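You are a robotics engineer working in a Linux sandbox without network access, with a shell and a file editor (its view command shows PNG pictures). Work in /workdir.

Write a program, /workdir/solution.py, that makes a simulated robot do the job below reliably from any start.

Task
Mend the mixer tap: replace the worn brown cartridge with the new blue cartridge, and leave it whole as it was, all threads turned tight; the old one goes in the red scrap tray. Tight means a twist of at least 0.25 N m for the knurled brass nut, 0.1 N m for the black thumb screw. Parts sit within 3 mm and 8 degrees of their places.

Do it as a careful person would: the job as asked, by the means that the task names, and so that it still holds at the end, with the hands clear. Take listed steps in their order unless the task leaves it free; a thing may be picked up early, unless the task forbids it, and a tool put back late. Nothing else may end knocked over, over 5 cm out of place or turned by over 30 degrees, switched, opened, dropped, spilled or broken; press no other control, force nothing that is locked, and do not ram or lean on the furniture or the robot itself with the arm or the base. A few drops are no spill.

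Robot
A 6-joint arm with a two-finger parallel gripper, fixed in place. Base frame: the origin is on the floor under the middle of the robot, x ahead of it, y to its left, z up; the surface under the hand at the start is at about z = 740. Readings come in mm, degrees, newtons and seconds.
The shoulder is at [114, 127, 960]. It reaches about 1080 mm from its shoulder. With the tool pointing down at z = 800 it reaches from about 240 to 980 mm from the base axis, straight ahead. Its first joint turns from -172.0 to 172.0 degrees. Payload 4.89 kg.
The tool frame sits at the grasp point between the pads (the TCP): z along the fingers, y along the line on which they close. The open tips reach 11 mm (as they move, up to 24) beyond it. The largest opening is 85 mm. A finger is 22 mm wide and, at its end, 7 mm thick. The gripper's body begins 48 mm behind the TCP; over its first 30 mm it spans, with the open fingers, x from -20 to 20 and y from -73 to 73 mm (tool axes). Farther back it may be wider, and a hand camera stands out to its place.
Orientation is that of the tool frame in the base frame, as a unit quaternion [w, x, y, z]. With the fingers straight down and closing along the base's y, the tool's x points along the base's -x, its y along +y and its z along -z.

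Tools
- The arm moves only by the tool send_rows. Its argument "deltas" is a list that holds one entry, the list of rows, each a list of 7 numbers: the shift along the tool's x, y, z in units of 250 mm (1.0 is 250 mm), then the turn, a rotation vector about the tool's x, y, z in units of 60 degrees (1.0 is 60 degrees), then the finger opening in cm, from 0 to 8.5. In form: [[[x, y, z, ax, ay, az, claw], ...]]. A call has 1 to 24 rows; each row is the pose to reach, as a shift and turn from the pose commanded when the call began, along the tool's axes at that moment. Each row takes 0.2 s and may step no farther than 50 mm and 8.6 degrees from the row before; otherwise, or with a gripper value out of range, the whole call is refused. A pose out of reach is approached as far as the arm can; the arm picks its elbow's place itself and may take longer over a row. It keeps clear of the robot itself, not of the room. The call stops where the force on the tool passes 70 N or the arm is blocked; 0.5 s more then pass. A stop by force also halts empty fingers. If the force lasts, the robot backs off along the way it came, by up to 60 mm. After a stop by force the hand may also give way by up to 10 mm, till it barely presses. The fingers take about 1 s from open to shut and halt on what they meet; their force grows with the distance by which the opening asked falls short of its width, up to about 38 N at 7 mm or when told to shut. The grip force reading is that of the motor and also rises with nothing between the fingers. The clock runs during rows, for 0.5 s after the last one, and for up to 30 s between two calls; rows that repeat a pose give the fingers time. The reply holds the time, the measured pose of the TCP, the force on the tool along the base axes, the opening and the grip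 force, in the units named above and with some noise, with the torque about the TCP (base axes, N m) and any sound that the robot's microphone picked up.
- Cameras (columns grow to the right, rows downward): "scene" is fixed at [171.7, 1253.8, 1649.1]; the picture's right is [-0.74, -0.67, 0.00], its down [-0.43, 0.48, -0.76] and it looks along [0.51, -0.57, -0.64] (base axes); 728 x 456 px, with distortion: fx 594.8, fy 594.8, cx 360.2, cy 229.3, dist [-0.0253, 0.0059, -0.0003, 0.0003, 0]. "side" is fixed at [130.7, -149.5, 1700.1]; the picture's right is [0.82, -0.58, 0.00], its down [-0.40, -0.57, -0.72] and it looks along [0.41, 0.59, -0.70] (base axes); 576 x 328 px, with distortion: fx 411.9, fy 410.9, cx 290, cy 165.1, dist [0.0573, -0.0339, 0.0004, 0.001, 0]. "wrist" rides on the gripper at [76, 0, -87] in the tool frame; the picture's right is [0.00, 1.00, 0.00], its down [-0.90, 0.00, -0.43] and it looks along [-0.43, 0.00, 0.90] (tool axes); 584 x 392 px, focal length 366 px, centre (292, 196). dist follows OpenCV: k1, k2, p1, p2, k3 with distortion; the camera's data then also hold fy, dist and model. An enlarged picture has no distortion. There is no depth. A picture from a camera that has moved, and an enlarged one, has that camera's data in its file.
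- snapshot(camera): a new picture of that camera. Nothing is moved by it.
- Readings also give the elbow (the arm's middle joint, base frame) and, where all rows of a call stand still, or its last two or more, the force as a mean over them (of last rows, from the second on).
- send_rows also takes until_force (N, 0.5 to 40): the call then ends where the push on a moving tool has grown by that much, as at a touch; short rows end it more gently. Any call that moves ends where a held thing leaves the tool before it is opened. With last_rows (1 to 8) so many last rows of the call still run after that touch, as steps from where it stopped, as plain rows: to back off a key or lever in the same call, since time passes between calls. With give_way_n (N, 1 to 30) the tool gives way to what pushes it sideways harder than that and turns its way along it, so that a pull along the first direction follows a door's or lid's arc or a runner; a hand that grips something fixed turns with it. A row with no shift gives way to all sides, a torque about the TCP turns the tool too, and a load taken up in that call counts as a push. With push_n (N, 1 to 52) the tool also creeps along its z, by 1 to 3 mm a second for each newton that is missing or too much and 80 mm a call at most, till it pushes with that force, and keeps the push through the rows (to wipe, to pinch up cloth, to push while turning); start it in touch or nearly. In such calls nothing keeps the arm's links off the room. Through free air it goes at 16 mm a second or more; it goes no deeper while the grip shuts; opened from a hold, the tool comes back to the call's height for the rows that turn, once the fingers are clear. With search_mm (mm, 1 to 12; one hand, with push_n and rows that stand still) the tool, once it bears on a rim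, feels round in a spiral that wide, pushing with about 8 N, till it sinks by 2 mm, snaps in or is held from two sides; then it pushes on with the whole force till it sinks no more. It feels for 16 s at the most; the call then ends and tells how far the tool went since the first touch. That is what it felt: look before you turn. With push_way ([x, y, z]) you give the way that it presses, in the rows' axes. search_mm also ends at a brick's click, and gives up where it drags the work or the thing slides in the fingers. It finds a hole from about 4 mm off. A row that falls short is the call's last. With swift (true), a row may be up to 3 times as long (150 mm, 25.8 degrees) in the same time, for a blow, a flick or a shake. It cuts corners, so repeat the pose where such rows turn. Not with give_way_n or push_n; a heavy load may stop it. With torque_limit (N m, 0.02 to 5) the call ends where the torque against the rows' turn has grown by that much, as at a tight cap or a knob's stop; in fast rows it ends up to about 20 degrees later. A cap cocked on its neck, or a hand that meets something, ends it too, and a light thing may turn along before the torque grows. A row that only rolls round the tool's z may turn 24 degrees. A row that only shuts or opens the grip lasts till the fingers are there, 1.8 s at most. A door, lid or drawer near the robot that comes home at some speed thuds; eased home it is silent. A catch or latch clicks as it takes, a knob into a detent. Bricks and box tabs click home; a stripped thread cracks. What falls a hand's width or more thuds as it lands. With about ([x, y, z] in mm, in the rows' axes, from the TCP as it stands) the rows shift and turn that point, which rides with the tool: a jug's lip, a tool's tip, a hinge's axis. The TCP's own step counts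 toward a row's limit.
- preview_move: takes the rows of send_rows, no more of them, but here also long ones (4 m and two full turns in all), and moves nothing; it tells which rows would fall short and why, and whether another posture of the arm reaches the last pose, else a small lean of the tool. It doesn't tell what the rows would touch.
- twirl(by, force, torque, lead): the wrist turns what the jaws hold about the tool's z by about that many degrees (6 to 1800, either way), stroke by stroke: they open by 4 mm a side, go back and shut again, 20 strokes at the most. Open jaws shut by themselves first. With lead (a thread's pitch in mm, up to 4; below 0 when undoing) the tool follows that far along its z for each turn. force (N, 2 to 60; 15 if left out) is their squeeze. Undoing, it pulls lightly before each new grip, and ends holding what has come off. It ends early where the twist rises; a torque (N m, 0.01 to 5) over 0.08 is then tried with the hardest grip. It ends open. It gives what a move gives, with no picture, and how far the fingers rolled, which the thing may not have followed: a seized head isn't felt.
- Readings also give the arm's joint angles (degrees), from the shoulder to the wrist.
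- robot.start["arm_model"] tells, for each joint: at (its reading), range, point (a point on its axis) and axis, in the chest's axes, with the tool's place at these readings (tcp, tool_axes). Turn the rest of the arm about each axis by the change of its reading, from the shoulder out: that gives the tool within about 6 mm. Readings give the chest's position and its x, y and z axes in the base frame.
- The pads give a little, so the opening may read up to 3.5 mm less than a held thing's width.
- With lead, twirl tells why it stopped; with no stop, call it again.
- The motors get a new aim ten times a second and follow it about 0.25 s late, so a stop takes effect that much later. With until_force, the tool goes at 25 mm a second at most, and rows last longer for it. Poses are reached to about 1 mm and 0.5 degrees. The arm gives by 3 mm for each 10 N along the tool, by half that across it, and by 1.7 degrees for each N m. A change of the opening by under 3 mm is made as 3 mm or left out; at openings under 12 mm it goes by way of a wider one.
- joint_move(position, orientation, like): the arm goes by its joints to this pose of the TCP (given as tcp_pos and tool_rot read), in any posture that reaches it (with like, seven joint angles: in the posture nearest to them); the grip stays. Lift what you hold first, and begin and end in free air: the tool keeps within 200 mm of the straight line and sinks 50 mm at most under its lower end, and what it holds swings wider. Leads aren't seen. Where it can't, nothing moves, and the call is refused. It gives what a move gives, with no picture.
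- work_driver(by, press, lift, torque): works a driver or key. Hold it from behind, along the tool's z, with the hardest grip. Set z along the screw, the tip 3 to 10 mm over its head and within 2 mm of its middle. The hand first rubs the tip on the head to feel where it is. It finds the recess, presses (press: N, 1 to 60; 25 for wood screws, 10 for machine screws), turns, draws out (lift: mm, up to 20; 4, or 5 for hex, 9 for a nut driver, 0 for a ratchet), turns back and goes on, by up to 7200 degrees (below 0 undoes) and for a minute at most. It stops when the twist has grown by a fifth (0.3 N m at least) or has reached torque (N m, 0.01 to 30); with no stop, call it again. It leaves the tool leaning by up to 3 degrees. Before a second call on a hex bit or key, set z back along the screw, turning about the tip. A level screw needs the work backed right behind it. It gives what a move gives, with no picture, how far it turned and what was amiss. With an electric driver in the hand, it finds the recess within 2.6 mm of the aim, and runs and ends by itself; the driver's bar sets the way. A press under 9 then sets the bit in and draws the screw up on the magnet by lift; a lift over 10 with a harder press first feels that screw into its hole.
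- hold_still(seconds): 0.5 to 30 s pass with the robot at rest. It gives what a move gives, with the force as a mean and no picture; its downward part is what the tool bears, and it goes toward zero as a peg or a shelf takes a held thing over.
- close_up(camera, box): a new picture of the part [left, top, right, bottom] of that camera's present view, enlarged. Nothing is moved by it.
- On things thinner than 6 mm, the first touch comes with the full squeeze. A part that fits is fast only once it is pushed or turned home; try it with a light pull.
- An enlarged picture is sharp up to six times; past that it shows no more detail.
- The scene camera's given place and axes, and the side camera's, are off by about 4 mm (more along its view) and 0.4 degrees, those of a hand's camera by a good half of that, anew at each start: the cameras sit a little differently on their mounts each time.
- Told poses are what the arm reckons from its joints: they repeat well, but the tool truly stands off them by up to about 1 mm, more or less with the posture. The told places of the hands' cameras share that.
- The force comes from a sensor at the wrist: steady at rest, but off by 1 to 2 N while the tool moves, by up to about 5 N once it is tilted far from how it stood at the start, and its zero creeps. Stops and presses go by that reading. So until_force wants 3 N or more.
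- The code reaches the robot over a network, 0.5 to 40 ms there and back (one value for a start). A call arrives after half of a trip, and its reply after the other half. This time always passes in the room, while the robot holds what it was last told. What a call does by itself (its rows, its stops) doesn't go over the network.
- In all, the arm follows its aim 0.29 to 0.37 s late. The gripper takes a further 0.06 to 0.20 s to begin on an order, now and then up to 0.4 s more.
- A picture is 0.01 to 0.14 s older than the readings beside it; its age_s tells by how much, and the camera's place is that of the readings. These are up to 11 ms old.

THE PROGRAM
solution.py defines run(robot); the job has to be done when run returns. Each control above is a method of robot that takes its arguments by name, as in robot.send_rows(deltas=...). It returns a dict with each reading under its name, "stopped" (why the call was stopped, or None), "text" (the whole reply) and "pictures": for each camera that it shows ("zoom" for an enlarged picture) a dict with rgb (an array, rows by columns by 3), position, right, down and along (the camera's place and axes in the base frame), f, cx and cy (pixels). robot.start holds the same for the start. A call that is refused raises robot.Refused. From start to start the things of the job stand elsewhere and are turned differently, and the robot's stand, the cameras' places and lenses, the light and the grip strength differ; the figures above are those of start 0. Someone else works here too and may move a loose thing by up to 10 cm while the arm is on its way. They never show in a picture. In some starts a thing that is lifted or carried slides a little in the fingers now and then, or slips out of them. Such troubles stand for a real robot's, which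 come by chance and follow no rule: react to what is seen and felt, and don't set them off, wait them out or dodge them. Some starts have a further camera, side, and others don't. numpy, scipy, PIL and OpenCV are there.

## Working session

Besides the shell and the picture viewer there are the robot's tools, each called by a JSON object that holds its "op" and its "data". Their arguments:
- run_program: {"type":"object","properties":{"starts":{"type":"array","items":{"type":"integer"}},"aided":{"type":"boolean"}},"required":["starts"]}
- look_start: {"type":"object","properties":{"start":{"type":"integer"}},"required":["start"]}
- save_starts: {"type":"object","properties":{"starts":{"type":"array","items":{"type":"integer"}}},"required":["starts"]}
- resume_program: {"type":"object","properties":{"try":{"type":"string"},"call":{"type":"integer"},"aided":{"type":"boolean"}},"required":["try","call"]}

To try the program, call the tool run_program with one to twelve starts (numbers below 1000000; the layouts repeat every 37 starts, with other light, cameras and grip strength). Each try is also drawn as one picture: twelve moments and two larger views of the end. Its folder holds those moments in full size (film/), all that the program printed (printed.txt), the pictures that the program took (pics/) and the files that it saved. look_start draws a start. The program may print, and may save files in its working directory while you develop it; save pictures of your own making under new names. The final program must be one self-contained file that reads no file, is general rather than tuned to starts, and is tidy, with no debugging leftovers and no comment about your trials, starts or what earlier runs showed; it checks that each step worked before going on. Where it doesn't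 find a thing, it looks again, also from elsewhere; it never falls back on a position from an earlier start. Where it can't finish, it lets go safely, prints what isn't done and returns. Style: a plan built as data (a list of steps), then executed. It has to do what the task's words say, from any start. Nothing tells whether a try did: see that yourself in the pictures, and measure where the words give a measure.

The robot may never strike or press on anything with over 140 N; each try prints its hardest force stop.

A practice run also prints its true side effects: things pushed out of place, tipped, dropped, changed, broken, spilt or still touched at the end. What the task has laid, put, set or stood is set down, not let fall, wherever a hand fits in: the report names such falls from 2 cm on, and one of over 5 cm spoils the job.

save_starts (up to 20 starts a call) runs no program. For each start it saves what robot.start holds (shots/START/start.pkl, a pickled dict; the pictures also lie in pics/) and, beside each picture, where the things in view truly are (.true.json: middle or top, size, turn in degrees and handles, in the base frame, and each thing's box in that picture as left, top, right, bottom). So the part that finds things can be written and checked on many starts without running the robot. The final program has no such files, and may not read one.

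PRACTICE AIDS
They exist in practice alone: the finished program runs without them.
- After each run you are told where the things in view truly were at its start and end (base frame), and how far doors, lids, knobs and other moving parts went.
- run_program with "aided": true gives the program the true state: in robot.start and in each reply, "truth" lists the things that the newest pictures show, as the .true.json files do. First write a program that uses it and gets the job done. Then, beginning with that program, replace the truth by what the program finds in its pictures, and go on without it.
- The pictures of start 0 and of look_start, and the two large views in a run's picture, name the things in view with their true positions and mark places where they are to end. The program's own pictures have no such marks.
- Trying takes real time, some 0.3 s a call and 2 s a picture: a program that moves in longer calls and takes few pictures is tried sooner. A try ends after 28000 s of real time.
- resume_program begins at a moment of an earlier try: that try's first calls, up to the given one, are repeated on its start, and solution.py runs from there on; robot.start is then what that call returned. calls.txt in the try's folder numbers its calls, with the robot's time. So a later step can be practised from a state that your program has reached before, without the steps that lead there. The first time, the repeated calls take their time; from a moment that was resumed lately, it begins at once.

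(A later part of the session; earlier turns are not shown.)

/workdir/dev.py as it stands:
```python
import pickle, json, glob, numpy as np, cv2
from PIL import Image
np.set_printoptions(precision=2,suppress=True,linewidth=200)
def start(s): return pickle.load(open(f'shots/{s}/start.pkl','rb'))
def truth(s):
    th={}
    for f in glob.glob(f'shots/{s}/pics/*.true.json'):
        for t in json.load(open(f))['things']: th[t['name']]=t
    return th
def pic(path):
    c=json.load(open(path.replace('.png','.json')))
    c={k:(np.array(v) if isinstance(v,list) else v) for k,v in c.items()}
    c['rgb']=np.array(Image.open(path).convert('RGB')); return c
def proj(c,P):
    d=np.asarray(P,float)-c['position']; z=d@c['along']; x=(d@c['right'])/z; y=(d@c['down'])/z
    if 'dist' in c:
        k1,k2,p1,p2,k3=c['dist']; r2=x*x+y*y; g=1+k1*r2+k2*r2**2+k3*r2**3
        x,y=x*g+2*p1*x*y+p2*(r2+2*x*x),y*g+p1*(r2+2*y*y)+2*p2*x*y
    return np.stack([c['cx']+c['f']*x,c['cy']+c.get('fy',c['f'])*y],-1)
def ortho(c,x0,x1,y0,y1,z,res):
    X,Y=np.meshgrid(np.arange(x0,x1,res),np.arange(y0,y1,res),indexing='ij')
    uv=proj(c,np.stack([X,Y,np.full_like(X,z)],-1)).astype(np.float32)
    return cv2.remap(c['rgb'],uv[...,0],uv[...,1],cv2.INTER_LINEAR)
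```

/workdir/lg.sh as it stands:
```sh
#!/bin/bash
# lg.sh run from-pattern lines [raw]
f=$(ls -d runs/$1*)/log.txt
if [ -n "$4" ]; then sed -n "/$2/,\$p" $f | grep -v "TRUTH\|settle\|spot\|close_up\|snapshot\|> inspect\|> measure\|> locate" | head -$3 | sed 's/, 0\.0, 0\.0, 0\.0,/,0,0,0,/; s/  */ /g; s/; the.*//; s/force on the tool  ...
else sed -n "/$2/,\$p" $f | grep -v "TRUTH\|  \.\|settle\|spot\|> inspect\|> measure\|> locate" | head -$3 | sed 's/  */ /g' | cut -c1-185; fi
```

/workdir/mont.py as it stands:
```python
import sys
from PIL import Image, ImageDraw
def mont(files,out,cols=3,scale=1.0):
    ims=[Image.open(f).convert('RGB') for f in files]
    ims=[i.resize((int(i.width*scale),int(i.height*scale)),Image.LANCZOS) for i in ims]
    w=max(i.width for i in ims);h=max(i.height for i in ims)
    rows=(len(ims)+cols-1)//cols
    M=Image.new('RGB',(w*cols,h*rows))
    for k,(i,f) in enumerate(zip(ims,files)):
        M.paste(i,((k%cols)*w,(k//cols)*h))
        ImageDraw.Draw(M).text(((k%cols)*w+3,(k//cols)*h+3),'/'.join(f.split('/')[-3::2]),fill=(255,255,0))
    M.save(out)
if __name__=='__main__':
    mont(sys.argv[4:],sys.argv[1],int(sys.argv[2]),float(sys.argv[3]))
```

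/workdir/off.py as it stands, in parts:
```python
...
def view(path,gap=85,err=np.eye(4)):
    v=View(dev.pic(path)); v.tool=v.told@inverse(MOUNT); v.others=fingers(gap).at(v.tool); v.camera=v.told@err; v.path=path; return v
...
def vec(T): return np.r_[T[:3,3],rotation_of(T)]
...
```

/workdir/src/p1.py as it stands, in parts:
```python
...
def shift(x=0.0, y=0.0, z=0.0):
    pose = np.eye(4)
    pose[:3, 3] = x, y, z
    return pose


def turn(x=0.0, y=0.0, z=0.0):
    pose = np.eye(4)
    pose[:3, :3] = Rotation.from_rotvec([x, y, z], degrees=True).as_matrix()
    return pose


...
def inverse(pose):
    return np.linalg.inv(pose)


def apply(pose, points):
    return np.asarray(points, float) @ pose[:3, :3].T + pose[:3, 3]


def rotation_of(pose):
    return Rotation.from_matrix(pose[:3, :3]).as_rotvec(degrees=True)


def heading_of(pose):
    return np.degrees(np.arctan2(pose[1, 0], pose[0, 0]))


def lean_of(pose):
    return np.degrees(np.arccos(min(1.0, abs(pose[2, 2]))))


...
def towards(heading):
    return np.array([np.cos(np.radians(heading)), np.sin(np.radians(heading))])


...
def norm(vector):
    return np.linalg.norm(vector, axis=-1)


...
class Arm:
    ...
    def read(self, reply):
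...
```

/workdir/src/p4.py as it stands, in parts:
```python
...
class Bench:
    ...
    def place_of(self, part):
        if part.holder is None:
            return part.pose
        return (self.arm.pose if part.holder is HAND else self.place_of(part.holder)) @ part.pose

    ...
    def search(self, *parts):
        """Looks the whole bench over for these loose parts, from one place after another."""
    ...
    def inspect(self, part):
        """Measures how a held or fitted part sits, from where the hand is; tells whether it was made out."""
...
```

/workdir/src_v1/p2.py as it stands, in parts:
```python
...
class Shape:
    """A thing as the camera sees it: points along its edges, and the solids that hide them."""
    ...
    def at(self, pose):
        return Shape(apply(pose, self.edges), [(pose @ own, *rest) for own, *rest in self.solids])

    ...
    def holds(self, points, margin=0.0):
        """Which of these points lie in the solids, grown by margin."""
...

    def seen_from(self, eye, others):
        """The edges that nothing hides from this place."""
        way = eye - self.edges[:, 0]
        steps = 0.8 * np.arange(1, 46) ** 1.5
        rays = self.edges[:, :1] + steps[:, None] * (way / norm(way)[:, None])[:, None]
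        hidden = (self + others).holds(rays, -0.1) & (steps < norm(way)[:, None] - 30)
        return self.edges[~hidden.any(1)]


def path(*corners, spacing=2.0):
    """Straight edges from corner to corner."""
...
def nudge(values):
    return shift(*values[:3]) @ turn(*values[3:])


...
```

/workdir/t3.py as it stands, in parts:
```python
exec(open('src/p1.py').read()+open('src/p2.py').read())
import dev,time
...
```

```bash
cd /workdir && echo == 10; ./lg.sh 019_start10 "> offer cover" 60 raw | cut -c6-170 | sed -n 18,48p; echo == 30;  ./lg.sh 019_start30 "> offer cover" 14 | cut -c6-190; grep -h TRUTH runs/019_*/log.txt | grep "tray\|mixer\|board" | head
```

```text
== 10
2 #310 < inspect True s0.90 cover at [635.5 660.32 897.2 ] h-117.4 lean0.5 rel[ 0.32 0.22 -33.11 0.17 -0.2 21.92] | err[-0.45 -0.54 0.19] -0.4 tilt0
9 #311 .3 [0.0,0,0,0, 0.0, 54.3, 0.0] p[635.7, 660.8, 929.9] j53.5 F[0.1, 0.3, -0.4] T-0.03 g48.1
6 #312 .5 [-155.2, -76.7, -0.0, 0.0, -0.0, 30.4, 0.0] p[768.4, 549.3, 930.0] j73.2 F[-0.1, 0.2, 0.0] T-0.04 g48.1
6 #314 < measure True s0.73 tap at [735.73 580.17 749.55] h-142.3 lean0.0 | err[0.22 0.02 0.55] -0.3 tilt0
6 #314 < locate s0.73 tap at [735.73 580.17 749.55] h-142.3 lean0.0 | err[0.22 0.02 0.55] -0.3 tilt0
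2 #315 .2 [0.0,0,0,0, 0.0, -37.0, 0.0] p[768.9, 550.1, 929.6] j36.4 F[0.1, 0.5, -0.3] T-0.02 g48.1
6 #316 .4 [35.5, 27.6, 0.0, -0.2, -0.1, -23.3, 0.0] p[736.6, 581.6, 930.5] j15.6 F[-0.2, 0.3, -0.1] T-0.02 g48.1
6 #317 < inspect True s0.92 cover at [736.99 581.02 897.29] h-141.6 lean0.3 rel[ -0.18 0.86 -33.21 0.1 -0.36 21.92] | err[ 0.09 -1. 0.29] 0.4 tilt0
7 #318 .1 [1.4, -0.5, 0.5,0,0,0, 0.0] p[735.3, 580.5, 929.4] j15.7 F[0.0, 0.2, -0.2] T-0.03 g48.1
3 #319 .10 [0.2, 0.2, 36.6, 0.0, -0.2, 0.0, 0.0] {'until_force': 4.0} p[735.6, 580.6, 893.1] j15.7 F[0.3, 0.0, 0.5] T-0.02 g48.1
2 #320 .1 [0.2, 0.3, 0.3, -0.0, 0.0, -0.0, 0.0] p[735.0, 581.3, 892.8] j15.7 F[-0.2, -0.2, 0.0] T-0.02 g48.1
1 #321 .1 [-0.1, -0.6, 0.0, -0.0, 0.0, -0.0, 0.0] p[735.5, 580.7, 892.8] j15.7 F[0.0, 0.0, 0.3] T-0.03 g48.1
2 #322 .2 [0.0,0,0,0, 0.0, 0.0, 0.0] p[735.5, 580.7, 892.8] j15.7 F[0.1, 0.0, 0.1] T-0.02 g48.1
7 #323 .24 [0.2, -0.1, 34.5, -0.0, 0.0, -0.0, 0.0] {'until_force': 4.0} p[736.1, 580.6, 861.7] j15.7 F[0.7, 0.2, 1.2] T-0.01 g48.1 stopped in row 24: the F
7 #324 < inspect True s0.90 cover at [735.76 579.92 828.62] h-141.8 lean0.4 rel[ 0.53 0.69 -33.08 0.24 -0.51 21.92] | err[-0.12 -1.01 0.62] 0.2 tilt0
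9 #325 .2 [0.0,0,0,0, 0.0, 0.0, 0.0] p[736.1, 580.6, 861.7] j15.7 F[0.37, 0.1, 1.05] T-0.01 g48.1
8 #326 .6 [0.1, -0.0, 8.9, -0.0, 0.0, -0.0, 0.0] p[736.1, 580.6, 861.4] j15.7 F[-1.6, -0.94, 15.23] T0.0 g48.1
1 #327 .3 [0.0, -0.0, 2.5, -0.0, 0.0, -0.0, 0.0] p[736.0, 580.6, 861.2] j15.7 F[-0.42, 0.14, 17.43] T-0.01 g48.1
8 #328 .5 [-0.0, 0.0, -5.7, -0.0, 0.0, -0.0, 0.0] p[735.9, 580.5, 861.5] j15.7 F[1.05, 1.17, 10.16] T-0.01 g48.1
3 #329 .4 [-0.0, 0.0, -3.3, -0.0, 0.0, -0.0, 0.0] p[736.0, 580.5, 861.6] j15.7 F[0.03, 0.1, 5.83] T-0.01 g48.1
5 #330 .3 [-0.0, 0.0, -1.9, -0.0, 0.0, -0.0, 0.0] p[736.0, 580.5, 861.6] j15.7 F[0.41, 0.33, 3.07] T-0.01 g48.1
8 #331 .3 [-0.0, 0.0, -0.5, -0.0, 0.0, -0.0, 0.0] p[736.0, 580.4, 861.7] j15.7 F[0.35, 0.23, 1.39] T-0.02 g48.1
8 #331 > is_fast
9 #332 .2 [0.0,0,0,0, 0.0, 0.0, 0.0] p[736.0, 580.5, 861.7] j15.7 F[0.2, 0.07, 0.95] T-0.01 g48.1
2 #333 .3 [-0.0, 0.0, -1.9, -0.0, 0.0, -0.0, 0.0] p[735.6, 580.4, 863.7] j15.7 F[0.19, 0.23, 0.24] T-0.02 g48.1
5 #334 .3 [-0.0, 0.0, -1.1, -0.0, 0.0, -0.0, 0.0] p[735.7, 580.5, 864.6] j15.7 F[0.06, 0.16, -0.11] T-0.03 g48.1
6 #335 .2 [0.0, -0.0, 3.0, -0.0, 0.0, -0.0, 0.0] p[735.5, 580.4, 861.7] j15.7 F[0.5, 0.2, 0.1] T-0.01 g48.1
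6 #335 < is_fast False
6 #335 > recover
6 #336 .2 [0.0,0,0,0, 0.0, 0.0, 0.0] p[735.5, 580.4, 861.8] j15.7 F[0.22, 0.09, 0.09] T-0.01 g48.1
1 #337 .14 [-0.4, 0.2, -68.3, -0.0, 0.0, -0.0, 0.0] {'until_force': 20} p[735.7, 580.4, 929.6] j15.7 F[-0.2, 0.3, -0.5] T-0.02 g48.1
== 30
7 #283 > offer cover
7 #283 > take cover
8 #287 < measure True s0.83 cover at [742.7 508.74 748.69] h-175.1 lean0.0 | err[-0.3 -0.26 -0.31] -0.1 tilt0
8 #287 < locate s0.83 cover at [742.7 508.74 748.69] h-175.1 lean0.0 | err[-0.3 -0.26 -0.31] -0.1 tilt0
8 #287 > surround cover
8 #290 < measure False s0.08 cover at [742.7 508.74 748.69] h-175.1 lean0.0 | err[-46.3 -30.26 -0.31] -0.1 tilt0
8 #290 ! surround the cover is no longer where it was [('chrome cover', [789.0, 539.0, 767.0], -85.0, 0, 290)]
8 #290 ! take the cover is no longer where it was [('chrome cover', [789.0, 539.0, 767.0], -85.0, 0, 290)]
8 #290 ! offer the cover is no longer where it was [('chrome cover', [789.0, 539.0, 767.0], -85.0, 0, 290)]
8 #290 > recover
5 #292 > offer cover
5 #292 > take cover
4 #297 < measure True s0.73 cover at [788.18 539.33 748.7 ] h-175.1 lean0.0 | err[-0.82 0.33 -0.3 ] -0.1 tilt0
4 #297 < locate s0.73 cover at [788.18 539.33 748.7 ] h-175.1 lean0.0 | err[-0.82 0.33 -0.3 ] -0.1 tilt0
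```

```bash
cd /workdir && for n in lever cover nut "worn cartridge" "new cartridge"; do for d in runs/019_*; do grep -m1 "< inspect.* $n at" $d/log.txt | sed 's/  */ /g; s/.*< inspect True//; s/ at \[[^]]*\]//' ; done; done; grep -h "< cal" runs/019_*/log.txt | sed 's/  */ /g' | cut -c10-150
```

```text
 s0.86 lever h-142.6 lean2.0 rel[ 0.27 0.37 -24.12 0.29 1.9 -0.12] | err[-1.35 -1.08 2.81] 0.4 tilt4
 s0.88 lever h-157.9 lean2.4 rel[ 1.47 -0.68 -25.62 -0.65 2.19 -0.01] | err[-0.24 -0.79 1.49] 0.1 tilt4
 s0.87 lever h-175.1 lean2.5 rel[ 0.49 -0.54 -25.52 -0.46 2.34 0.19] | err[-0.33 0.46 1.7 ] -0.1 tilt4
 s0.87 lever h-177.1 lean2.2 rel[ 0.91 -0.36 -25.09 -0.2 2.2 -0.07] | err[-1.5 0.03 1.9 ] -0.1 tilt4
 s0.84 lever h-175.0 lean2.8 rel[ 0.01 -0.28 -25.41 0.54 2.72 0.06] | err[-0.55 -0.03 1.44] 1.0 tilt4
 s0.84 lever h-131.8 lean3.5 rel[ -0.09 0.88 -24.52 1.57 2.99 0.2 ] | err[-0.35 -1.08 1.15] 0.2 tilt4
 s0.89 lever h-177.3 lean2.6 rel[ 0.38 -0.84 -24.82 -1.05 2.39 -0.01] | err[-0.24 0.9 2.24] -0.3 tilt4
 s0.86 lever h-140.5 lean2.2 rel[ 1.03 0.16 -25.28 0.82 1.79 0.1 ] | err[-1.58 -0.48 1.1 ] -0.5 tilt4
 s0.93 cover h-142.1 lean0.6 rel[ -0.11 0.57 -32.73 0.3 -0.51 22.39] | err[-0.48 -0.08 -0.13] -0.1 tilt0
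 s0.95 cover h-157.8 lean0.4 rel[ 0.45 -0.51 -34.14 0.21 -0.16 -22.41] | err[ 0.72 -0.11 -0.34] 0.2 tilt0
 s0.92 cover h-175.2 lean0.4 rel[ 0.89 -0.29 -33.39 0.06 -0.24 -22.47] | err[-0.04 0.72 0.01] -0.2 tilt0
 s0.92 cover h-176.9 lean0.5 rel[ -0.21 -0.2 -33.23 0.22 -0.37 -22.5 ] | err[-0.73 -0.43 -0.34] 0.1 tilt0
 s0.95 cover h-175.0 lean0.6 rel[ 0.51 -0.15 -33.03 0.25 -0.64 -22.43] | err[ 0.04 0.85 -0.53] -0.0 tilt0
 s0.95 cover h-131.6 lean0.5 rel[ 0.29 0.63 -32.85 0.38 -0.34 22.62] | err[ 0.29 -0.21 0.15] 0.4 tilt0
 s0.93 cover h-177.4 lean0.4 rel[ 0. -0.15 -32.91 0.24 -0.28 -22.18] | err[0.3 0.73 0.39] -0.4 tilt0
 s0.92 cover h-140.5 lean0.6 rel[ 0.38 0.23 -33.66 -0.13 -0.79 22.51] | err[-0.6 -0.14 -0.16] -0.5 tilt0
 s0.93 nut h-142.3 lean0.1 rel[ 1.1 -0.68 -29.58 0.27 -0.3 -159.35] | err[ 0.33 -0.01 1.11] 119.7 tilt1
 s0.96 nut h-157.8 lean0.8 rel[ -0.02 0.79 -29.53 1.06 -0. -171.78] | err[0.57 0.78 0.86] 121.2 tilt0
 s0.96 nut h-175.2 lean1.0 rel[ -0.27 0.28 -30.33 1.21 -0.43 -173.36] | err[-0.22 0.65 0.27] 126.8 tilt0
 s0.94 nut h-176.8 lean0.4 rel[ 0.11 -0.2 -30.17 -0.81 0.01 178.87] | err[ 0.06 -0.26 0.52] 120.2 tilt0
 s0.97 nut h-175.0 lean0.8 rel[ 0.19 0.65 -29.65 1.42 0.02 -177.67] | err[-0.19 1.08 0.34] 121.0 tilt0
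 s0.95 nut h-131.6 lean0.8 rel[ 0.24 -0.58 -30.46 0.74 -0.66 -142.55] | err[0.77 0.12 0.24] 121.4 tilt0
 s0.96 nut h-177.3 lean0.5 rel[ 0.72 0.37 -30.06 1.04 0.28 -179.7 ] | err[1.22 0.28 0.93] 119.7 tilt0
 s0.99 nut h-140.5 lean0.8 rel[ 0.18 -0.15 -30.08 1.09 -0.57 -148.95] | err[ 0.16 -0.31 0.62] 120.5 tilt0
 s0.95 worn cartridge h-143.4 lean0.8 rel[ 0.33 -0.13 -68.66 0.29 0.59 -90.86] | err[-0.7 -0.04 0.31] -1.4 tilt1
 s0.98 worn cartridge h-158.5 lean0.5 rel[ -0.13 0.12 -68.5 -0.28 0.15 -90.64] | err[ 0.23 -0.01 0.7 ] -0.5 tilt1
 s0.96 worn cartridge h-175.7 lean0.2 rel[ -0.45 -0.32 -68.64 -0.15 0.33 -90.53] | err[0.55 0.49 0.06] -0.7 tilt0
 s0.92 worn cartridge h-177.3 lean0.9 rel[ -0.06 -0.05 -68.68 0.4 0.74 -90.54] | err[-0.36 -0.19 -0.8 ] -0.3 tilt0
 s0.94 worn cartridge h-175.7 lean0.4 rel[ -0.42 0.14 -67.99 -0.41 -0.03 -90.46] | err[0.01 0.75 0.02] -0.7 tilt0
 s0.99 worn cartridge h-132.8 lean0.3 rel[ -0.34 0.05 -68. -0.23 0.12 -91.01] | err[ 0.3 -0.55 0.31] -0.8 tilt0
 s0.94 worn cartridge h-178.1 lean0.5 rel[ 0.25 0.46 -68.96 -0.27 0.11 -90.51] | err[ 0.08 1.17 -0.16] -1.1 tilt0
 s0.99 worn cartridge h-142.1 lean0.7 rel[ 0.26 0.3 -68.21 0.68 0.4 -91.53] | err[-0.42 0.47 -0.63] -2.1 tilt1
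 s0.96 new cartridge h-10.5 lean0.4 rel[ 0.76 0.12 -67.57 -0.17 0.07 -90.17] | err[-0.29 -0.49 0.33] -0.5 tilt0
 s0.92 new cartridge h80.9 lean0.5 rel[ -0.9 -0.3 -68.96 0.11 0.35 -91.69] | err[ 0.47 0. -0.76] -1.1 tilt0
 s0.94 new cartridge h-21.1 lean0.6 rel[ -0.61 -0.07 -67.81 0.89 -0.11 89.23] | err[ 0.38 1.08 -0.79] -1.1 tilt0
 s0.92 new cartridge h26.5 lean0.4 rel[ -0.19 0.19 -68.13 -0.45 -0.26 -89.27] | err[-0.72 0.11 -0.42] 1.5 tilt0
 s0.96 new cartridge h45.7 lean0.1 rel[ 14.82 0.04 -69.1 24.97 0.11 -178.2 ] | err[0.54 0.46 0.5 ] 0.7 tilt0
 s0.93 new cartridge h87.6 lean0.8 rel[ -0.26 -0.23 -66.54 -1.01 0.4 -89.58] | err[0.7 0.07 0.86] 0.6 tilt0
 s0.96 new cartridge h-175.6 lean0.5 rel[ 0.03 0.12 -67.66 -0.73 0.21 -90.07] | err[0.62 0.17 0.55] -0.6 tilt0
 s0.99 new cartridge h23.9 lean1.0 rel[ -0.13 -0.14 -67.92 -0.69 -0.71 -90.78] | err[-0.22 -0.93 0.01] -1.1 tilt1
 < cal [ 3.44 -1.96 -0.33 -0.03 -0.07 -0.19] tap at [735.53 580.85 749. ] h-142.3 lean0.0 | err[ 0.04 -0.33 0. ] -0.3 tilt0
 < cal [-0.5 -1.83 1.8 0.15 0. -0.15] tap at [729.3 522.03 749. ] h-157.9 lean0.0 | err[0.79 0.84 0. ] 0.1 tilt0
 < cal [-0.03 -0.33 4.79 -0.01 -0.24 -0.12] tap at [714.74 291.08 749. ] h-175.1 lean0.0 | err[1.15 0.52 0. ] -0.1 tilt0
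 < cal [ 1.75 0.08 1. -0.06 -0.16 -0.05] tap at [743.45 382.66 749. ] h-176.7 lean0.0 | err[-0.2 -0.03 0. ] 0.3 tilt0
 < cal [-0.85 -1.03 -0.62 0.14 -0.07 -0.14] tap at [855.71 394.79 749. ] h-175.0 lean0.0 | err[0.13 0.21 0. ] -0.0 tilt0
 < cal [-0.48 0.07 2.23 -0.14 0.03 -0.06] tap at [775.05 499.79 749. ] h-131.7 lean0.0 | err[1.28 0.63 0. ] 0.3 tilt0
 < cal [ 0.12 -3.37 1.3 0.02 0.07 0. ] tap at [774.58 368.12 749. ] h-177.2 lean0.0 | err[0.92 0.68 0. ] -0.2 tilt0
 < cal [-0.6 1.36 3.88 -0.13 -0.22 -0.04] tap at [775.78 456.79 749. ] h-140.5 lean0.0 | err[-0.13 -0.11 0. ] -0.5 tilt0
```

```bash
cd /workdir && cat off.py dev.py | head -70; ls runs/019_start28/pics | sed -n '1,6p;100,104p'; ls runs/019_start28/pics | wc -l
```

```text
import glob, json, dev, time
exec(''.join(open(f'src/p{k}.py').read() for k in (1,2,3,4,5)))
np.set_printoptions(precision=2,suppress=True,linewidth=200)
_d=dev.start(0); _w=View(_d['pictures']['wrist'])
MOUNT=inverse(pointing_down(_d['tcp_pos'],_d['tcp_pos'][2],180))@_w.told
def view(path,gap=85,err=np.eye(4)):
    v=View(dev.pic(path)); v.tool=v.told@inverse(MOUNT); v.others=fingers(gap).at(v.tool); v.camera=v.told@err; v.path=path; return v
def draw(v,shape,pose,z=1,col=(255,0,255),im=None):
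    if im is None: im=cv2.resize(np.ascontiguousarray(v.data['rgb']),None,fx=z,fy=z,interpolation=cv2.INTER_CUBIC)
    for p in v.outline(shape,pose)[1]:
        q=(p+.5)*z-.5
        if abs(q).max()<5000: cv2.circle(im,(int(round(q[0]*8)),int(round(q[1]*8))),6,col,-1,cv2.LINE_AA,3)
    return im
def save(ims,cols,out='v/a.png'):
    h=max(i.shape[0] for i in ims); w=max(i.shape[1] for i in ims); rows=-(-len(ims)//cols)
    M=np.zeros((h*rows,w*cols,3),np.uint8)
    for k,i in enumerate(ims): M[k//cols*h:k//cols*h+i.shape[0],k%cols*w:k%cols*w+i.shape[1]]=i
    cv2.imwrite(out,M[...,::-1])
def vec(T): return np.r_[T[:3,3],rotation_of(T)]
def bundle(sets,groups,cams,fixed=(),windows=(2,1.2,.8,.6,.5),campri=(3,3,3,.4,.4,.4)):
    """sets: dicts(views,pose,free,cam,solids(fn of params),names); groups: name->(builder(a,b),a,b)"""
    from scipy.sparse import lil_matrix
    G={k:np.array(v[1:],float) for k,v in groups.items()}; names=list(G)
    for w in windows:
        rows=[];n=2*len(names); ci={c:n+6*i for i,c in enumerate(cams)}; n+=6*len(cams); A=[];B=[];stat={k:[0,0,[]] for k in names}
        for s in sets: s['i']=n; n+=6
        for s in sets:
            for v in s['views']:
                v.camera=v.told@cams[s['cam']]
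                for k in s['names']:
                    f=groups[k][0]; e0=f(*G[k]).edges; sh=Shape(e0,s['solids'].solids)
                    pts,px,nr=v.outline(sh,s['pose']); ok=v.shows(px,6); pts,px,nr=pts[ok],px[ok],nr[ok]
                    if not len(pts): continue
                    idx=norm(pts[:,None]-e0[None,:,0]).argmin(1)
                    sc=v.scale(apply(s['pose'],pts)); off,fd=v.edges_near(px,nr,np.maximum(w*sc,1.5)); sg=np.hypot(.4,.12*sc)
                    J=np.zeros((len(pts),n))
                    d=lambda P,cam=None:((v.project(P,cam)-px)*nr).sum(1)/1e-3
                    for j in range(2):
                        e1=f(*(G[k]+np.eye(2)[j]*1e-3)).edges
                        if len(e1)!=len(e0): e1=2*e0-f(*(G[k]-np.eye(2)[j]*1e-3)).edges
                        J[:,2*names.index(k)+j]=d(apply(s['pose'],e1[idx,0]))
                    for j in range(6):
                        J[:,s['i']+j]=d(apply(s['pose']@nudge(np.eye(6)[j]*1e-3),pts))
                        J[:,ci[s['cam']]+j]=d(apply(s['pose'],pts),v.camera@nudge(np.eye(6)[j]*1e-3))
                    A.append((J/sg[:,None])[fd]); B.append((off/sg)[fd]); stat[k][0]+=len(pts); stat[k][1]+=(fd&(abs(off/sg)<2)).sum()
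        A=np.concatenate(A);B=np.concatenate(B); P=np.zeros(n);P0=np.zeros(n)
        for i,k in enumerate(names):
            for j in range(2): P[2*i+j]=1e4 if (k,j) in fixed else .5
        for c in cams: P[ci[c]:ci[c]+6]=2/np.array(campri); P0[ci[c]:ci[c]+6]=-vec(cams[c])
        for s in sets: P[s['i']:s['i']+6]=1/np.maximum(s['free'],1e-4)
        x=np.zeros(n)
        for it in range(15):
            W=1/(1+(A@x-B)**2); x=np.linalg.solve(A.T@(A*W[:,None])+np.diag(P**2),A.T@(W*B)+P**2*P0)
        for i,k in enumerate(names): G[k]+=x[2*i:2*i+2]
        for c in cams: cams[c]=cams[c]@nudge(x[ci[c]:ci[c]+6])
        for s in sets: s['pose']=s['pose']@nudge(x[s['i']:s['i']+6])
    for k in names: print(f'{k:12s}',G[k],stat[k][0],round(stat[k][1]/max(1,stat[k][0]),2))
    for c in cams: print(c,vec(cams[c]))
    return G
def hough(sets,cams,r0,r1,z0,z1,step=.1):
    R,Z=np.meshgrid(np.arange(r0,r1,step),np.arange(z1,z0,-step)); H=np.zeros_like(R); 
    ang=np.arange(0,360,6.)
    for s in sets:
        for v in s['views']:
            if v.data['f']<500: continue
            v.camera=v.told@cams[s['cam']]; g=np.sqrt(v.rgb+4)
            for a in ang:
                d=towards(a); d2=towards(a+.5)
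                p=v.project(apply(s['pose'],np.stack([R*d[0],R*d[1],Z],-1))); q=v.project(apply(s['pose'],np.stack([R*d2[0],R*d2[1],Z],-1)))
                t=q-p; nr=t[...,::-1]*[1,-1]/(norm(t)[...,None]+1e-9)
000_scene.json
000_scene.png
000_side.json
000_side.png
000_wrist.json
000_wrist.png
257_zoom.png
260_zoom.json
260_zoom.png
270_zoom.json
270_zoom.png
184
```

```bash
cd /workdir && python3 - <<'EOF'
p=open('src/p2.py').read()
p=p.replace('''    def seen_from(self, eye, others):
        """The edges that nothing hides from this place."""
        way = eye - self.edges[:, 0]
        steps = 0.8 * np.arange(1, 46) ** 1.5
        rays = self.edges[:, :1] + steps[:, None] * (way / norm(way)[:, None])[:, None]
        hidden = (self + others).holds(rays, -0.1) & (steps < norm(way)[:, None] - 30)
        return self.edges[~hidden.any(1)]
''','''    def flanks(self, eye):
        """The lines by which the tall round solids stand out, seen from this place."""
        lines = Shape()
        for pose, is_round, low, high in self.solids:
            x, y, _ = apply(inverse(pose), eye)
            if is_round and high[1] - low[1] > 8 and np.hypot(x, y) > 2 * high[0]:
                for side in (-1, 1):
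                    foot = high[0] * towards(np.degrees(np.arctan2(y, x) + side * np.arccos(high[0] / np.hypot(x, y))))
                    lines += path((*foot, low[1]), (*foot, high[1]), spacing=1.5).at(pose)
        return lines

    def seen_from(self, eye, others):
        """The edges that nothing hides from this place."""
        edges = (self + self.flanks(eye)).edges if FL[0] else self.edges
        way = eye - edges[:, 0]
        steps = 0.8 * np.arange(1, 46) ** 1.5
        rays = edges[:, :1] + steps[:, None] * (way / norm(way)[:, None])[:, None]
        hidden = (self + others).holds(rays, -0.1) & (steps < norm(way)[:, None] - 30)
        return edges[~hidden.any(1)]
''')
open('src/p2.py','w').write(p)
EOF
cat > rp.py <<'EOF'
FL=[True]
exec(open('off.py').read())
import re
class Rb: Refused=KeyError
def nums(s): return np.array([float(x) for x in re.findall(r'-?\d+\.?\d*(?:e-?\d+)?',s)])
KEY={'tap':'tap','worn cartridge':'old','new cartridge':'new','nut':'nut','cover':'cover','lever':'lever','thumb screw':'screw','scrap tray':'tray'}
MID={'tap':(29.7,0,45),'old':(1.5,0,29),'new':(1.5,0,29),'nut':(0,0,13.5),'cover':(0,0,18),'lever':(36.5,0,14.5),'screw':(0,0,11),'tray':(0,0,11)}
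def job(run):
    rb=Rb(); rb.start=dev.start(int(run.split('start')[1])%37); j=Job(rb); L=open(run+'/log.txt').read()
    j.error=nudge(nums(re.search(r'< cal \[([^\]]*)\]',L).group(1))); return j,L
def events(L,kind):
    for m in re.finditer(r'#(\d+) +< '+kind+r' (True|False) s([\d.]+) ([a-z ]+) at \[([^\]]*)\] h(\S+) lean(\S+)(?: rel\[([^\]]*)\])? \| err\[([^\]]*)\] (\S+) tilt(\S+)',L):
        yield dict(n=int(m[1]),ok=m[2]=='True',s=float(m[3]),key=KEY[m[4]],at=nums(m[5]),h=float(m[6]),lean=float(m[7]),rel=None if m[8] is None else nums(m[8]),err=nums(m[9]),dyaw=float(m[10]),tilt=float(m[11]))
EOF
cat > t11.py <<'EOF'
exec(open('rp.py').read())
res={}
for run in sorted(glob.glob('runs/019_*')):
    j,L=job(run); ims=[]
    for e in events(L,'inspect'):
        if e['rel'] is None or e['rel'][2]>0 or e['at'][2]<890 and e['key']=='lever' or abs(e['rel'][0])>5: continue
        part=j.parts[e['key']]; v=view(f"{run}/pics/{e['n']:03d}_zoom.png",part.width,j.error)
        j.arm.pose=v.tool; j.arm.gap=part.width; j.close_view=lambda p:v
        rel=turn(x=180)@nudge(e['rel']); truth=apply(v.tool@rel,MID[e['key']])-e['err']
        nominal=turn(x=180)@shift(0,0,np.round(e['rel'][2]))@turn(z=heading_of(nudge(e['rel'])))
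        for mode in (0,1,2):
            if mode==2 and e['key']!='lever': continue
            FL[0]=mode>0; j.parts['screw'].holder=j.parts['lever'] if mode<2 else None; j.parts['screw'].pose=shift(z=9)
            part.holder,part.pose=HAND,nominal
            import builtins; sh=[]
            _f=fit
            def fit(*a,**k): r=_f(*a,**k); sh.append(r[2]); return r
            j.inspect(part); fit=_f
            P=j.place_of(part); part.holder=None
            res.setdefault((e['key'],mode,e['tilt']>3 and e['tilt']<8),[]).append([max(sh),lean_of(P)-e['tilt'],*vec(turn(x=180)@part.pose@turn(z=-heading_of(turn(x=180)@part.pose)))[:5]-[0,0,np.round(e['rel'][2]),0,0]])
for k in sorted(res): print(k,len(res[k]),np.mean(res[k],0),np.std(res[k],0))
EOF
python3 t11.py
```

```text
Traceback (most recent call last):
  File "/workdir/t11.py", line 7, in <module>
    part=j.parts[e['key']]; v=view(f"{run}/pics/{e['n']:03d}_zoom.png",part.width,j.error)
                              ~~~~^^^^^^^^^^^^^^^^^^^^^^^^^^^^^^^^^^^^^^^^^^^^^^^^^^^^^^^^
  File "<string>", line 7, in view
  File "/workdir/dev.py", line 11, in pic
    c=json.load(open(path.replace('.png','.json')))
                ~~~~^^^^^^^^^^^^^^^^^^^^^^^^^^^^^^
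FileNotFoundError: [Errno 2] No such file or directory: 'runs/019_start10/pics/070_zoom.json'
```

```bash
cd /workdir && ls runs/019_start10/pics/*.png | xargs -n1 basename | tr '\n' ' ' | cut -c1-900; grep -n "close_up\|snapshot" runs/019_start10/calls.txt | head -30 | tr '\n' ';'; grep -m3 "< inspect" runs/019_start10/log.txt | cut -c1-50
```

```text
000_scene.png 000_side.png 000_wrist.png 001_scene.png 002_side.png 004_wrist.png 008_wrist.png 009_zoom.png 013_wrist.png 014_zoom.png 017_wrist.png 018_zoom.png 022_wrist.png 023_zoom.png 072_wrist.png 073_zoom.png 086_zoom.png 089_wrist.png 094_zoom.png 102_wrist.png 103_zoom.png 117_zoom.png 120_wrist.png 124_zoom.png 132_wrist.png 133_zoom.png 165_zoom.png 169_wrist.png 172_zoom.png 180_wrist.png 181_zoom.png 192_zoom.png 195_wrist.png 196_zoom.png 199_zoom.png 207_wrist.png 208_zoom.png 210_wrist.png 211_zoom.png 215_zoom.png 226_zoom.png 229_wrist.png 230_zoom.png 233_zoom.png 239_zoom.png 250_wrist.png 251_zoom.png 252_zoom.png 255_wrist.png 256_zoom.png 259_zoom.png 266_zoom.png 269_wrist.png 270_zoom.png 273_zoom.png 282_zoom.png 287_wrist.png 288_zoom.png 334_wrist.png 335_zoom.png 336_zoom.png 339_wrist.png 340_zoom.png 343_zoom.png 350_zoom.png 353_wrist.png 354_zoom.png 358
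1:1 0.0 s snapshot;2:2 0.1 s snapshot;4:4 3.2 s snapshot;7:7 13.6 s snapshot;8:8 13.6 s close_up;11:11 17.0 s snapshot;12:12 17.0 s close_up;15:15 20.4 s snapshot;16:16 20.4 s close_up;19:19 27.1 s snapshot;20:20 28.0 s close_up;58:58 96.8 s snapshot;59:59 97.8 s close_up;70:70 111.0 s close_up;73:73 114.3 s snapshot;77:77 119.4 s close_up;84:84 128.0 s snapshot;85:85 129.0 s close_up;97:97 144.9 s close_up;99:99 147.3 s snapshot;103:103 152.1 s close_up;110:110 160.8 s snapshot;111:111 161.8 s close_up;138:138 215.3 s close_up;141:141 219.9 s snapshot;144:144 223.9 s close_up;151:151 232.4 s snapshot;152:152 233.3 s close_up;162:162 246.0 s close_up;165:165 250.0 s snapshot; 111.0 #70    < inspect True s0.86 lever at [735.0
 119.4 #77    < inspect True s0.76 lever at [803.9
 144.9 #97    < inspect True s0.93 cover at [735.5
```

```bash
cd /workdir && cat >> rp.py <<'EOF'
def pics(run):
    out={}
    for call,suffix in(('close_up','zoom'),('snapshot',None)):
        ns=[int(l.split()[0]) for l in open(run+'/calls.txt') if call in l]
        fs=[f for f in sorted(glob.glob(run+'/pics/*.png')) if ('zoom' in f)==(suffix=='zoom') and '/000_' not in f]
        out.update(zip(ns,fs))
    return out
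EOF
sed -i "s|j,L=job(run); ims=\[\]|j,L=job(run); PP=pics(run)|; s|view(f\"{run}/pics/{e\['n'\]:03d}_zoom.png\"|view(PP[e['n']]|" t11.py; python3 t11.py
```

```text
('cover', 0, False) 36 [ 0.88  1.24  0.38 -0.69 -0.33  0.18 -0.65] [0.08 2.88 0.78 0.09 0.37 0.22 2.05]
('cover', 1, False) 36 [ 0.89  0.39  0.39 -0.7  -0.45  0.15 -1.49] [0.05 1.62 0.9  0.09 0.32 0.19 2.93]
('lever', 0, False) 26 [ 0.84  0.05 -0.37 -0.83 -0.3  -0.25  1.78] [0.03 1.06 0.44 0.1  0.42 0.6  0.77]
('lever', 0, True) 13 [ 0.85 -0.83  0.24 -0.83 -0.23 -0.06  2.46] [0.03 1.18 0.5  0.16 0.36 0.74 0.76]
('lever', 1, False) 26 [ 0.85 -0.   -0.08 -0.78 -0.07 -0.16  1.57] [0.03 0.94 0.39 0.08 0.41 0.59 0.75]
('lever', 1, True) 13 [ 0.87 -0.8   0.23 -0.84 -0.23 -0.12  2.49] [0.03 1.04 0.38 0.13 0.36 0.74 0.68]
('lever', 2, False) 26 [ 0.64  0.11  0.14 -0.77  0.22  0.02  1.16] [0.01 0.76 0.58 0.07 0.48 0.31 0.7 ]
('lever', 2, True) 13 [ 0.65 -0.28  0.09 -0.8  -0.23  0.1   2.92] [0.02 0.59 0.61 0.09 0.44 0.52 1.27]
('new', 0, False) 19 [ 0.88  0.31  0.15 -0.84 -0.38 -0.07  0.16] [0.08 0.6  0.74 0.37 0.57 0.47 0.54]
('new', 1, False) 19 [ 0.89  0.2   0.21 -0.82 -0.02 -0.05  0.36] [0.08 0.59 0.7  0.25 0.64 0.33 0.48]
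('nut', 0, False) 36 [ 0.93  0.11  0.51 -0.76 -0.32 -0.05 -1.59] [0.04 0.77 0.89 0.07 0.39 0.14 2.27]
('nut', 1, False) 36 [ 0.93  0.13  0.55 -0.73 -0.28  0.01 -1.62] [0.03 0.78 0.89 0.08 0.4  0.14 2.27]
('old', 0, False) 16 [ 0.95 -0.06  0.08 -0.55 -0.37  0.28  0.12] [0.02 0.48 0.55 0.26 0.31 0.29 0.14]
('old', 1, False) 16 [ 0.95 -0.09  0.08 -0.6  -0.38  0.22  0.11] [0.01 0.48 0.57 0.26 0.41 0.28 0.15]
```

```bash
cd /workdir && sed -i "s|    j,L=job(run); PP=pics(run)|    j,L=job(run); PP=pics(run); MOUNT=j.mount|" t11.py; python3 - <<'EOF'
exec(open('/workdir/rp.py').read())
print(vec(MOUNT))
for r in sorted(glob.glob('runs/019_*'))[:3]:
    j,L=job(r); print(vec(j.mount), j.arm.pose[:3,3], rotation_of(j.arm.pose))
EOF
python3 t11.py
```

```text
[ 75.5    0.8  -87.6  -19.94 -19.99  88.38]
[ 76.2   -0.6  -88.2  -19.96 -20.    88.39] [ 184.1  577.5 1096.7] [  0. 180.   0.]
[ 76.12   0.5  -87.85 -20.08 -19.91  88.36] [ 280.   378.9 1113.1] [  0.   179.89   0.  ]
[ 76.02   0.42 -88.15 -20.03 -19.96  88.32] [ 563.6 -135.4 1119.3] [  0.   179.89  -0.18]
('cover', 0, False) 36 [ 0.88  1.23  0.59  0.02  0.09  0.15 -0.62] [0.08 2.88 0.7  0.53 0.34 0.22 2.05]
('cover', 1, False) 36 [ 0.89  0.41  0.6   0.02 -0.03  0.13 -1.43] [0.05 1.74 0.85 0.53 0.31 0.17 2.94]
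('lever', 0, False) 26 [ 0.84  0.02 -0.23  0.06  0.09 -0.13  1.86] [0.03 1.13 0.41 0.58 0.41 0.62 0.78]
('lever', 0, True) 13 [ 0.84 -0.79  0.43 -0.17  0.18 -0.02  2.51] [0.04 1.2  0.62 0.71 0.37 0.86 0.76]
('lever', 1, False) 26 [ 0.86  0.    0.02  0.07  0.3  -0.12  1.69] [0.03 0.99 0.34 0.56 0.41 0.59 0.72]
('lever', 1, True) 13 [ 0.86 -0.74  0.39 -0.16  0.15 -0.02  2.54] [0.04 1.05 0.51 0.71 0.41 0.9  0.68]
('lever', 2, False) 26 [0.65 0.05 0.1  0.09 0.48 0.06 1.53] [0.02 0.84 0.47 0.55 0.49 0.41 0.56]
('lever', 2, True) 13 [ 0.66 -0.09  0.13 -0.13  0.1   0.16  3.22] [0.02 0.43 0.53 0.65 0.5  0.57 0.86]
('new', 0, False) 19 [ 0.9   0.3   0.32 -0.21  0.09 -0.22  0.24] [0.09 0.57 0.77 0.55 0.53 0.48 0.44]
('new', 1, False) 19 [ 0.9   0.15  0.37 -0.17  0.49 -0.17  0.5 ] [0.09 0.53 0.77 0.5  0.56 0.33 0.32]
('nut', 0, False) 36 [ 0.94  0.11  0.7  -0.05  0.06 -0.08 -1.55] [0.04 0.76 0.81 0.52 0.34 0.14 2.28]
('nut', 1, False) 36 [ 0.93  0.13  0.72 -0.02  0.09 -0.03 -1.57] [0.04 0.76 0.81 0.52 0.36 0.14 2.28]
('old', 0, False) 16 [ 0.95 -0.06  0.28  0.01  0.08  0.15  0.18] [0.02 0.47 0.76 0.74 0.4  0.26 0.12]
('old', 1, False) 16 [ 0.96 -0.1   0.28 -0.03  0.07  0.09  0.18] [0.02 0.48 0.77 0.74 0.44 0.26 0.13]
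```

```bash
cd /workdir && grep "< inspect" runs/019_*/log.txt | grep -v lever | grep -v "tilt[01]$" | sed 's/runs.019_start//; s/.log.txt://; s/  */ /g; s/< inspect//' | cut -c1-170; echo; grep "< inspect" runs/019_*/log.txt | grep -v lever | grep "s0\.[0-7]" | sed 's/runs.019_start//; s/.log.txt://; s/  */ /g; s/< inspect//' | cut -c1-170
```

```text
32 319.1 #220  True s0.92 new cartridge at [839.13 397.11 860.18] h-178.5 lean9.1 rel[ 14.43 0.83 -68.52 24.26 0.55 -177.14] | err[0.09 0.89 0.59] 1.5 tilt9
32 331.9 #232  True s0.95 new cartridge at [842.57 393. 839.25] h-177.1 lean8.8 rel[ 14.91 0.61 -68.7 25.18 0.07 -176.04] | err[-0.36 0.6 -0.33] 1.9 tilt8
32 374.7 #268  True s0.87 new cartridge at [839.71 396.57 860.19] h-179.4 lean9.0 rel[ 13.61 -0.08 -68.29 -24.31 0.77 177.47] | err[-0.29 0.83 0.6 ] -0.4 tilt9
32 387.4 #280  True s0.92 new cartridge at [842.49 393.42 839.28] h-177.5 lean8.7 rel[ 13.76 -0.18 -68.92 25.29 -1.12 -177.97] | err[-0.39 1.11 -0.28] 0.5 tilt8
32 427.8 #312  True s0.89 new cartridge at [839.47 396.16 860.15] h-178.2 lean9.4 rel[ 15.06 0.65 -68.55 25.26 0.34 -177.85] | err[-0.75 1.05 0.51] 0.8 tilt9
32 440.6 #324  True s0.99 new cartridge at [843.49 392.81 839.49] h-178.2 lean9.5 rel[ 15.62 0.21 -68.38 26.16 0.44 -177.96] | err[ 0.23 0.47 -0.15] -0.2 tilt9
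32 480.5 #356  True s0.93 new cartridge at [840.14 396.93 860.55] h-178.9 lean9.1 rel[ 14.25 0.52 -67.95 24.84 0.77 -177.96] | err[ 0.06 0.6 -0.06] 0.1 tilt9
32 493.4 #368  True s0.99 new cartridge at [842.27 393.6 839.28] h-177.8 lean8.8 rel[ 14.73 0.64 -68.17 25.67 0.48 -177.09] | err[-0.65 1.11 -0.3 ] 1.2 tilt8

30 486.7 #341  True s0.77 cover at [742.56 382.32 827.34] h-177.1 lean1.4 rel[ 0.93 0.19 78.61 0.27 -1.39 -0. ] | err[-1.01 -0.58 0.33] -0.1 tilt0
30 651.2 #459  True s0.78 thumb screw at [742.79 382.51 873.34] h-176.0 lean0.9 rel[ 0.41 0.29 9.65 0.07 -0.87 -0. ] | err[-1.05 -0.46 0.34] 153.0 tilt0
```

```bash
cd /workdir && python3 - <<'EOF'
exec(open('/workdir/rp.py').read())
j,L=job('runs/019_start11'); a=j.arm
print(a.shoulder,a.length,a.sideways,a.wrist_link,a.hand_length); m=dev.start(11)['arm_model']; print(m['range'],m['at'])
EOF
ls runs/019_start11/film; python3 mont.py v/a.png 2 1 $(ls runs/019_start11/film/*.png | sed -n '7p;9p') $(ls runs/019_start11/pics/*wrist.png | tail -8 | sed -n '1p;3p')
```

```text
[ 59.9  -0.3 959.9] 817.0874490456504 133.92395999999997 99.99901999999997 241.84931645068357
[[-170.0, 170.0], [-95.0, 112.0], [0.0, 0.0], [2.0, 164.0], [-66.0, 273.0], [-170.0, 170.0], [-175.0, 175.0]] [42.1, -10.1, 0.0, 103.53, 93.54, 90.05, 42.06]
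00_0s.png
01_25s.png
02_42s.png
03_70s.png
04_95s.png
05_122s.png
06_146s.png
07_183s.png
08_226s.png
09_282s.png
10_336s.png
11_409s.png
```

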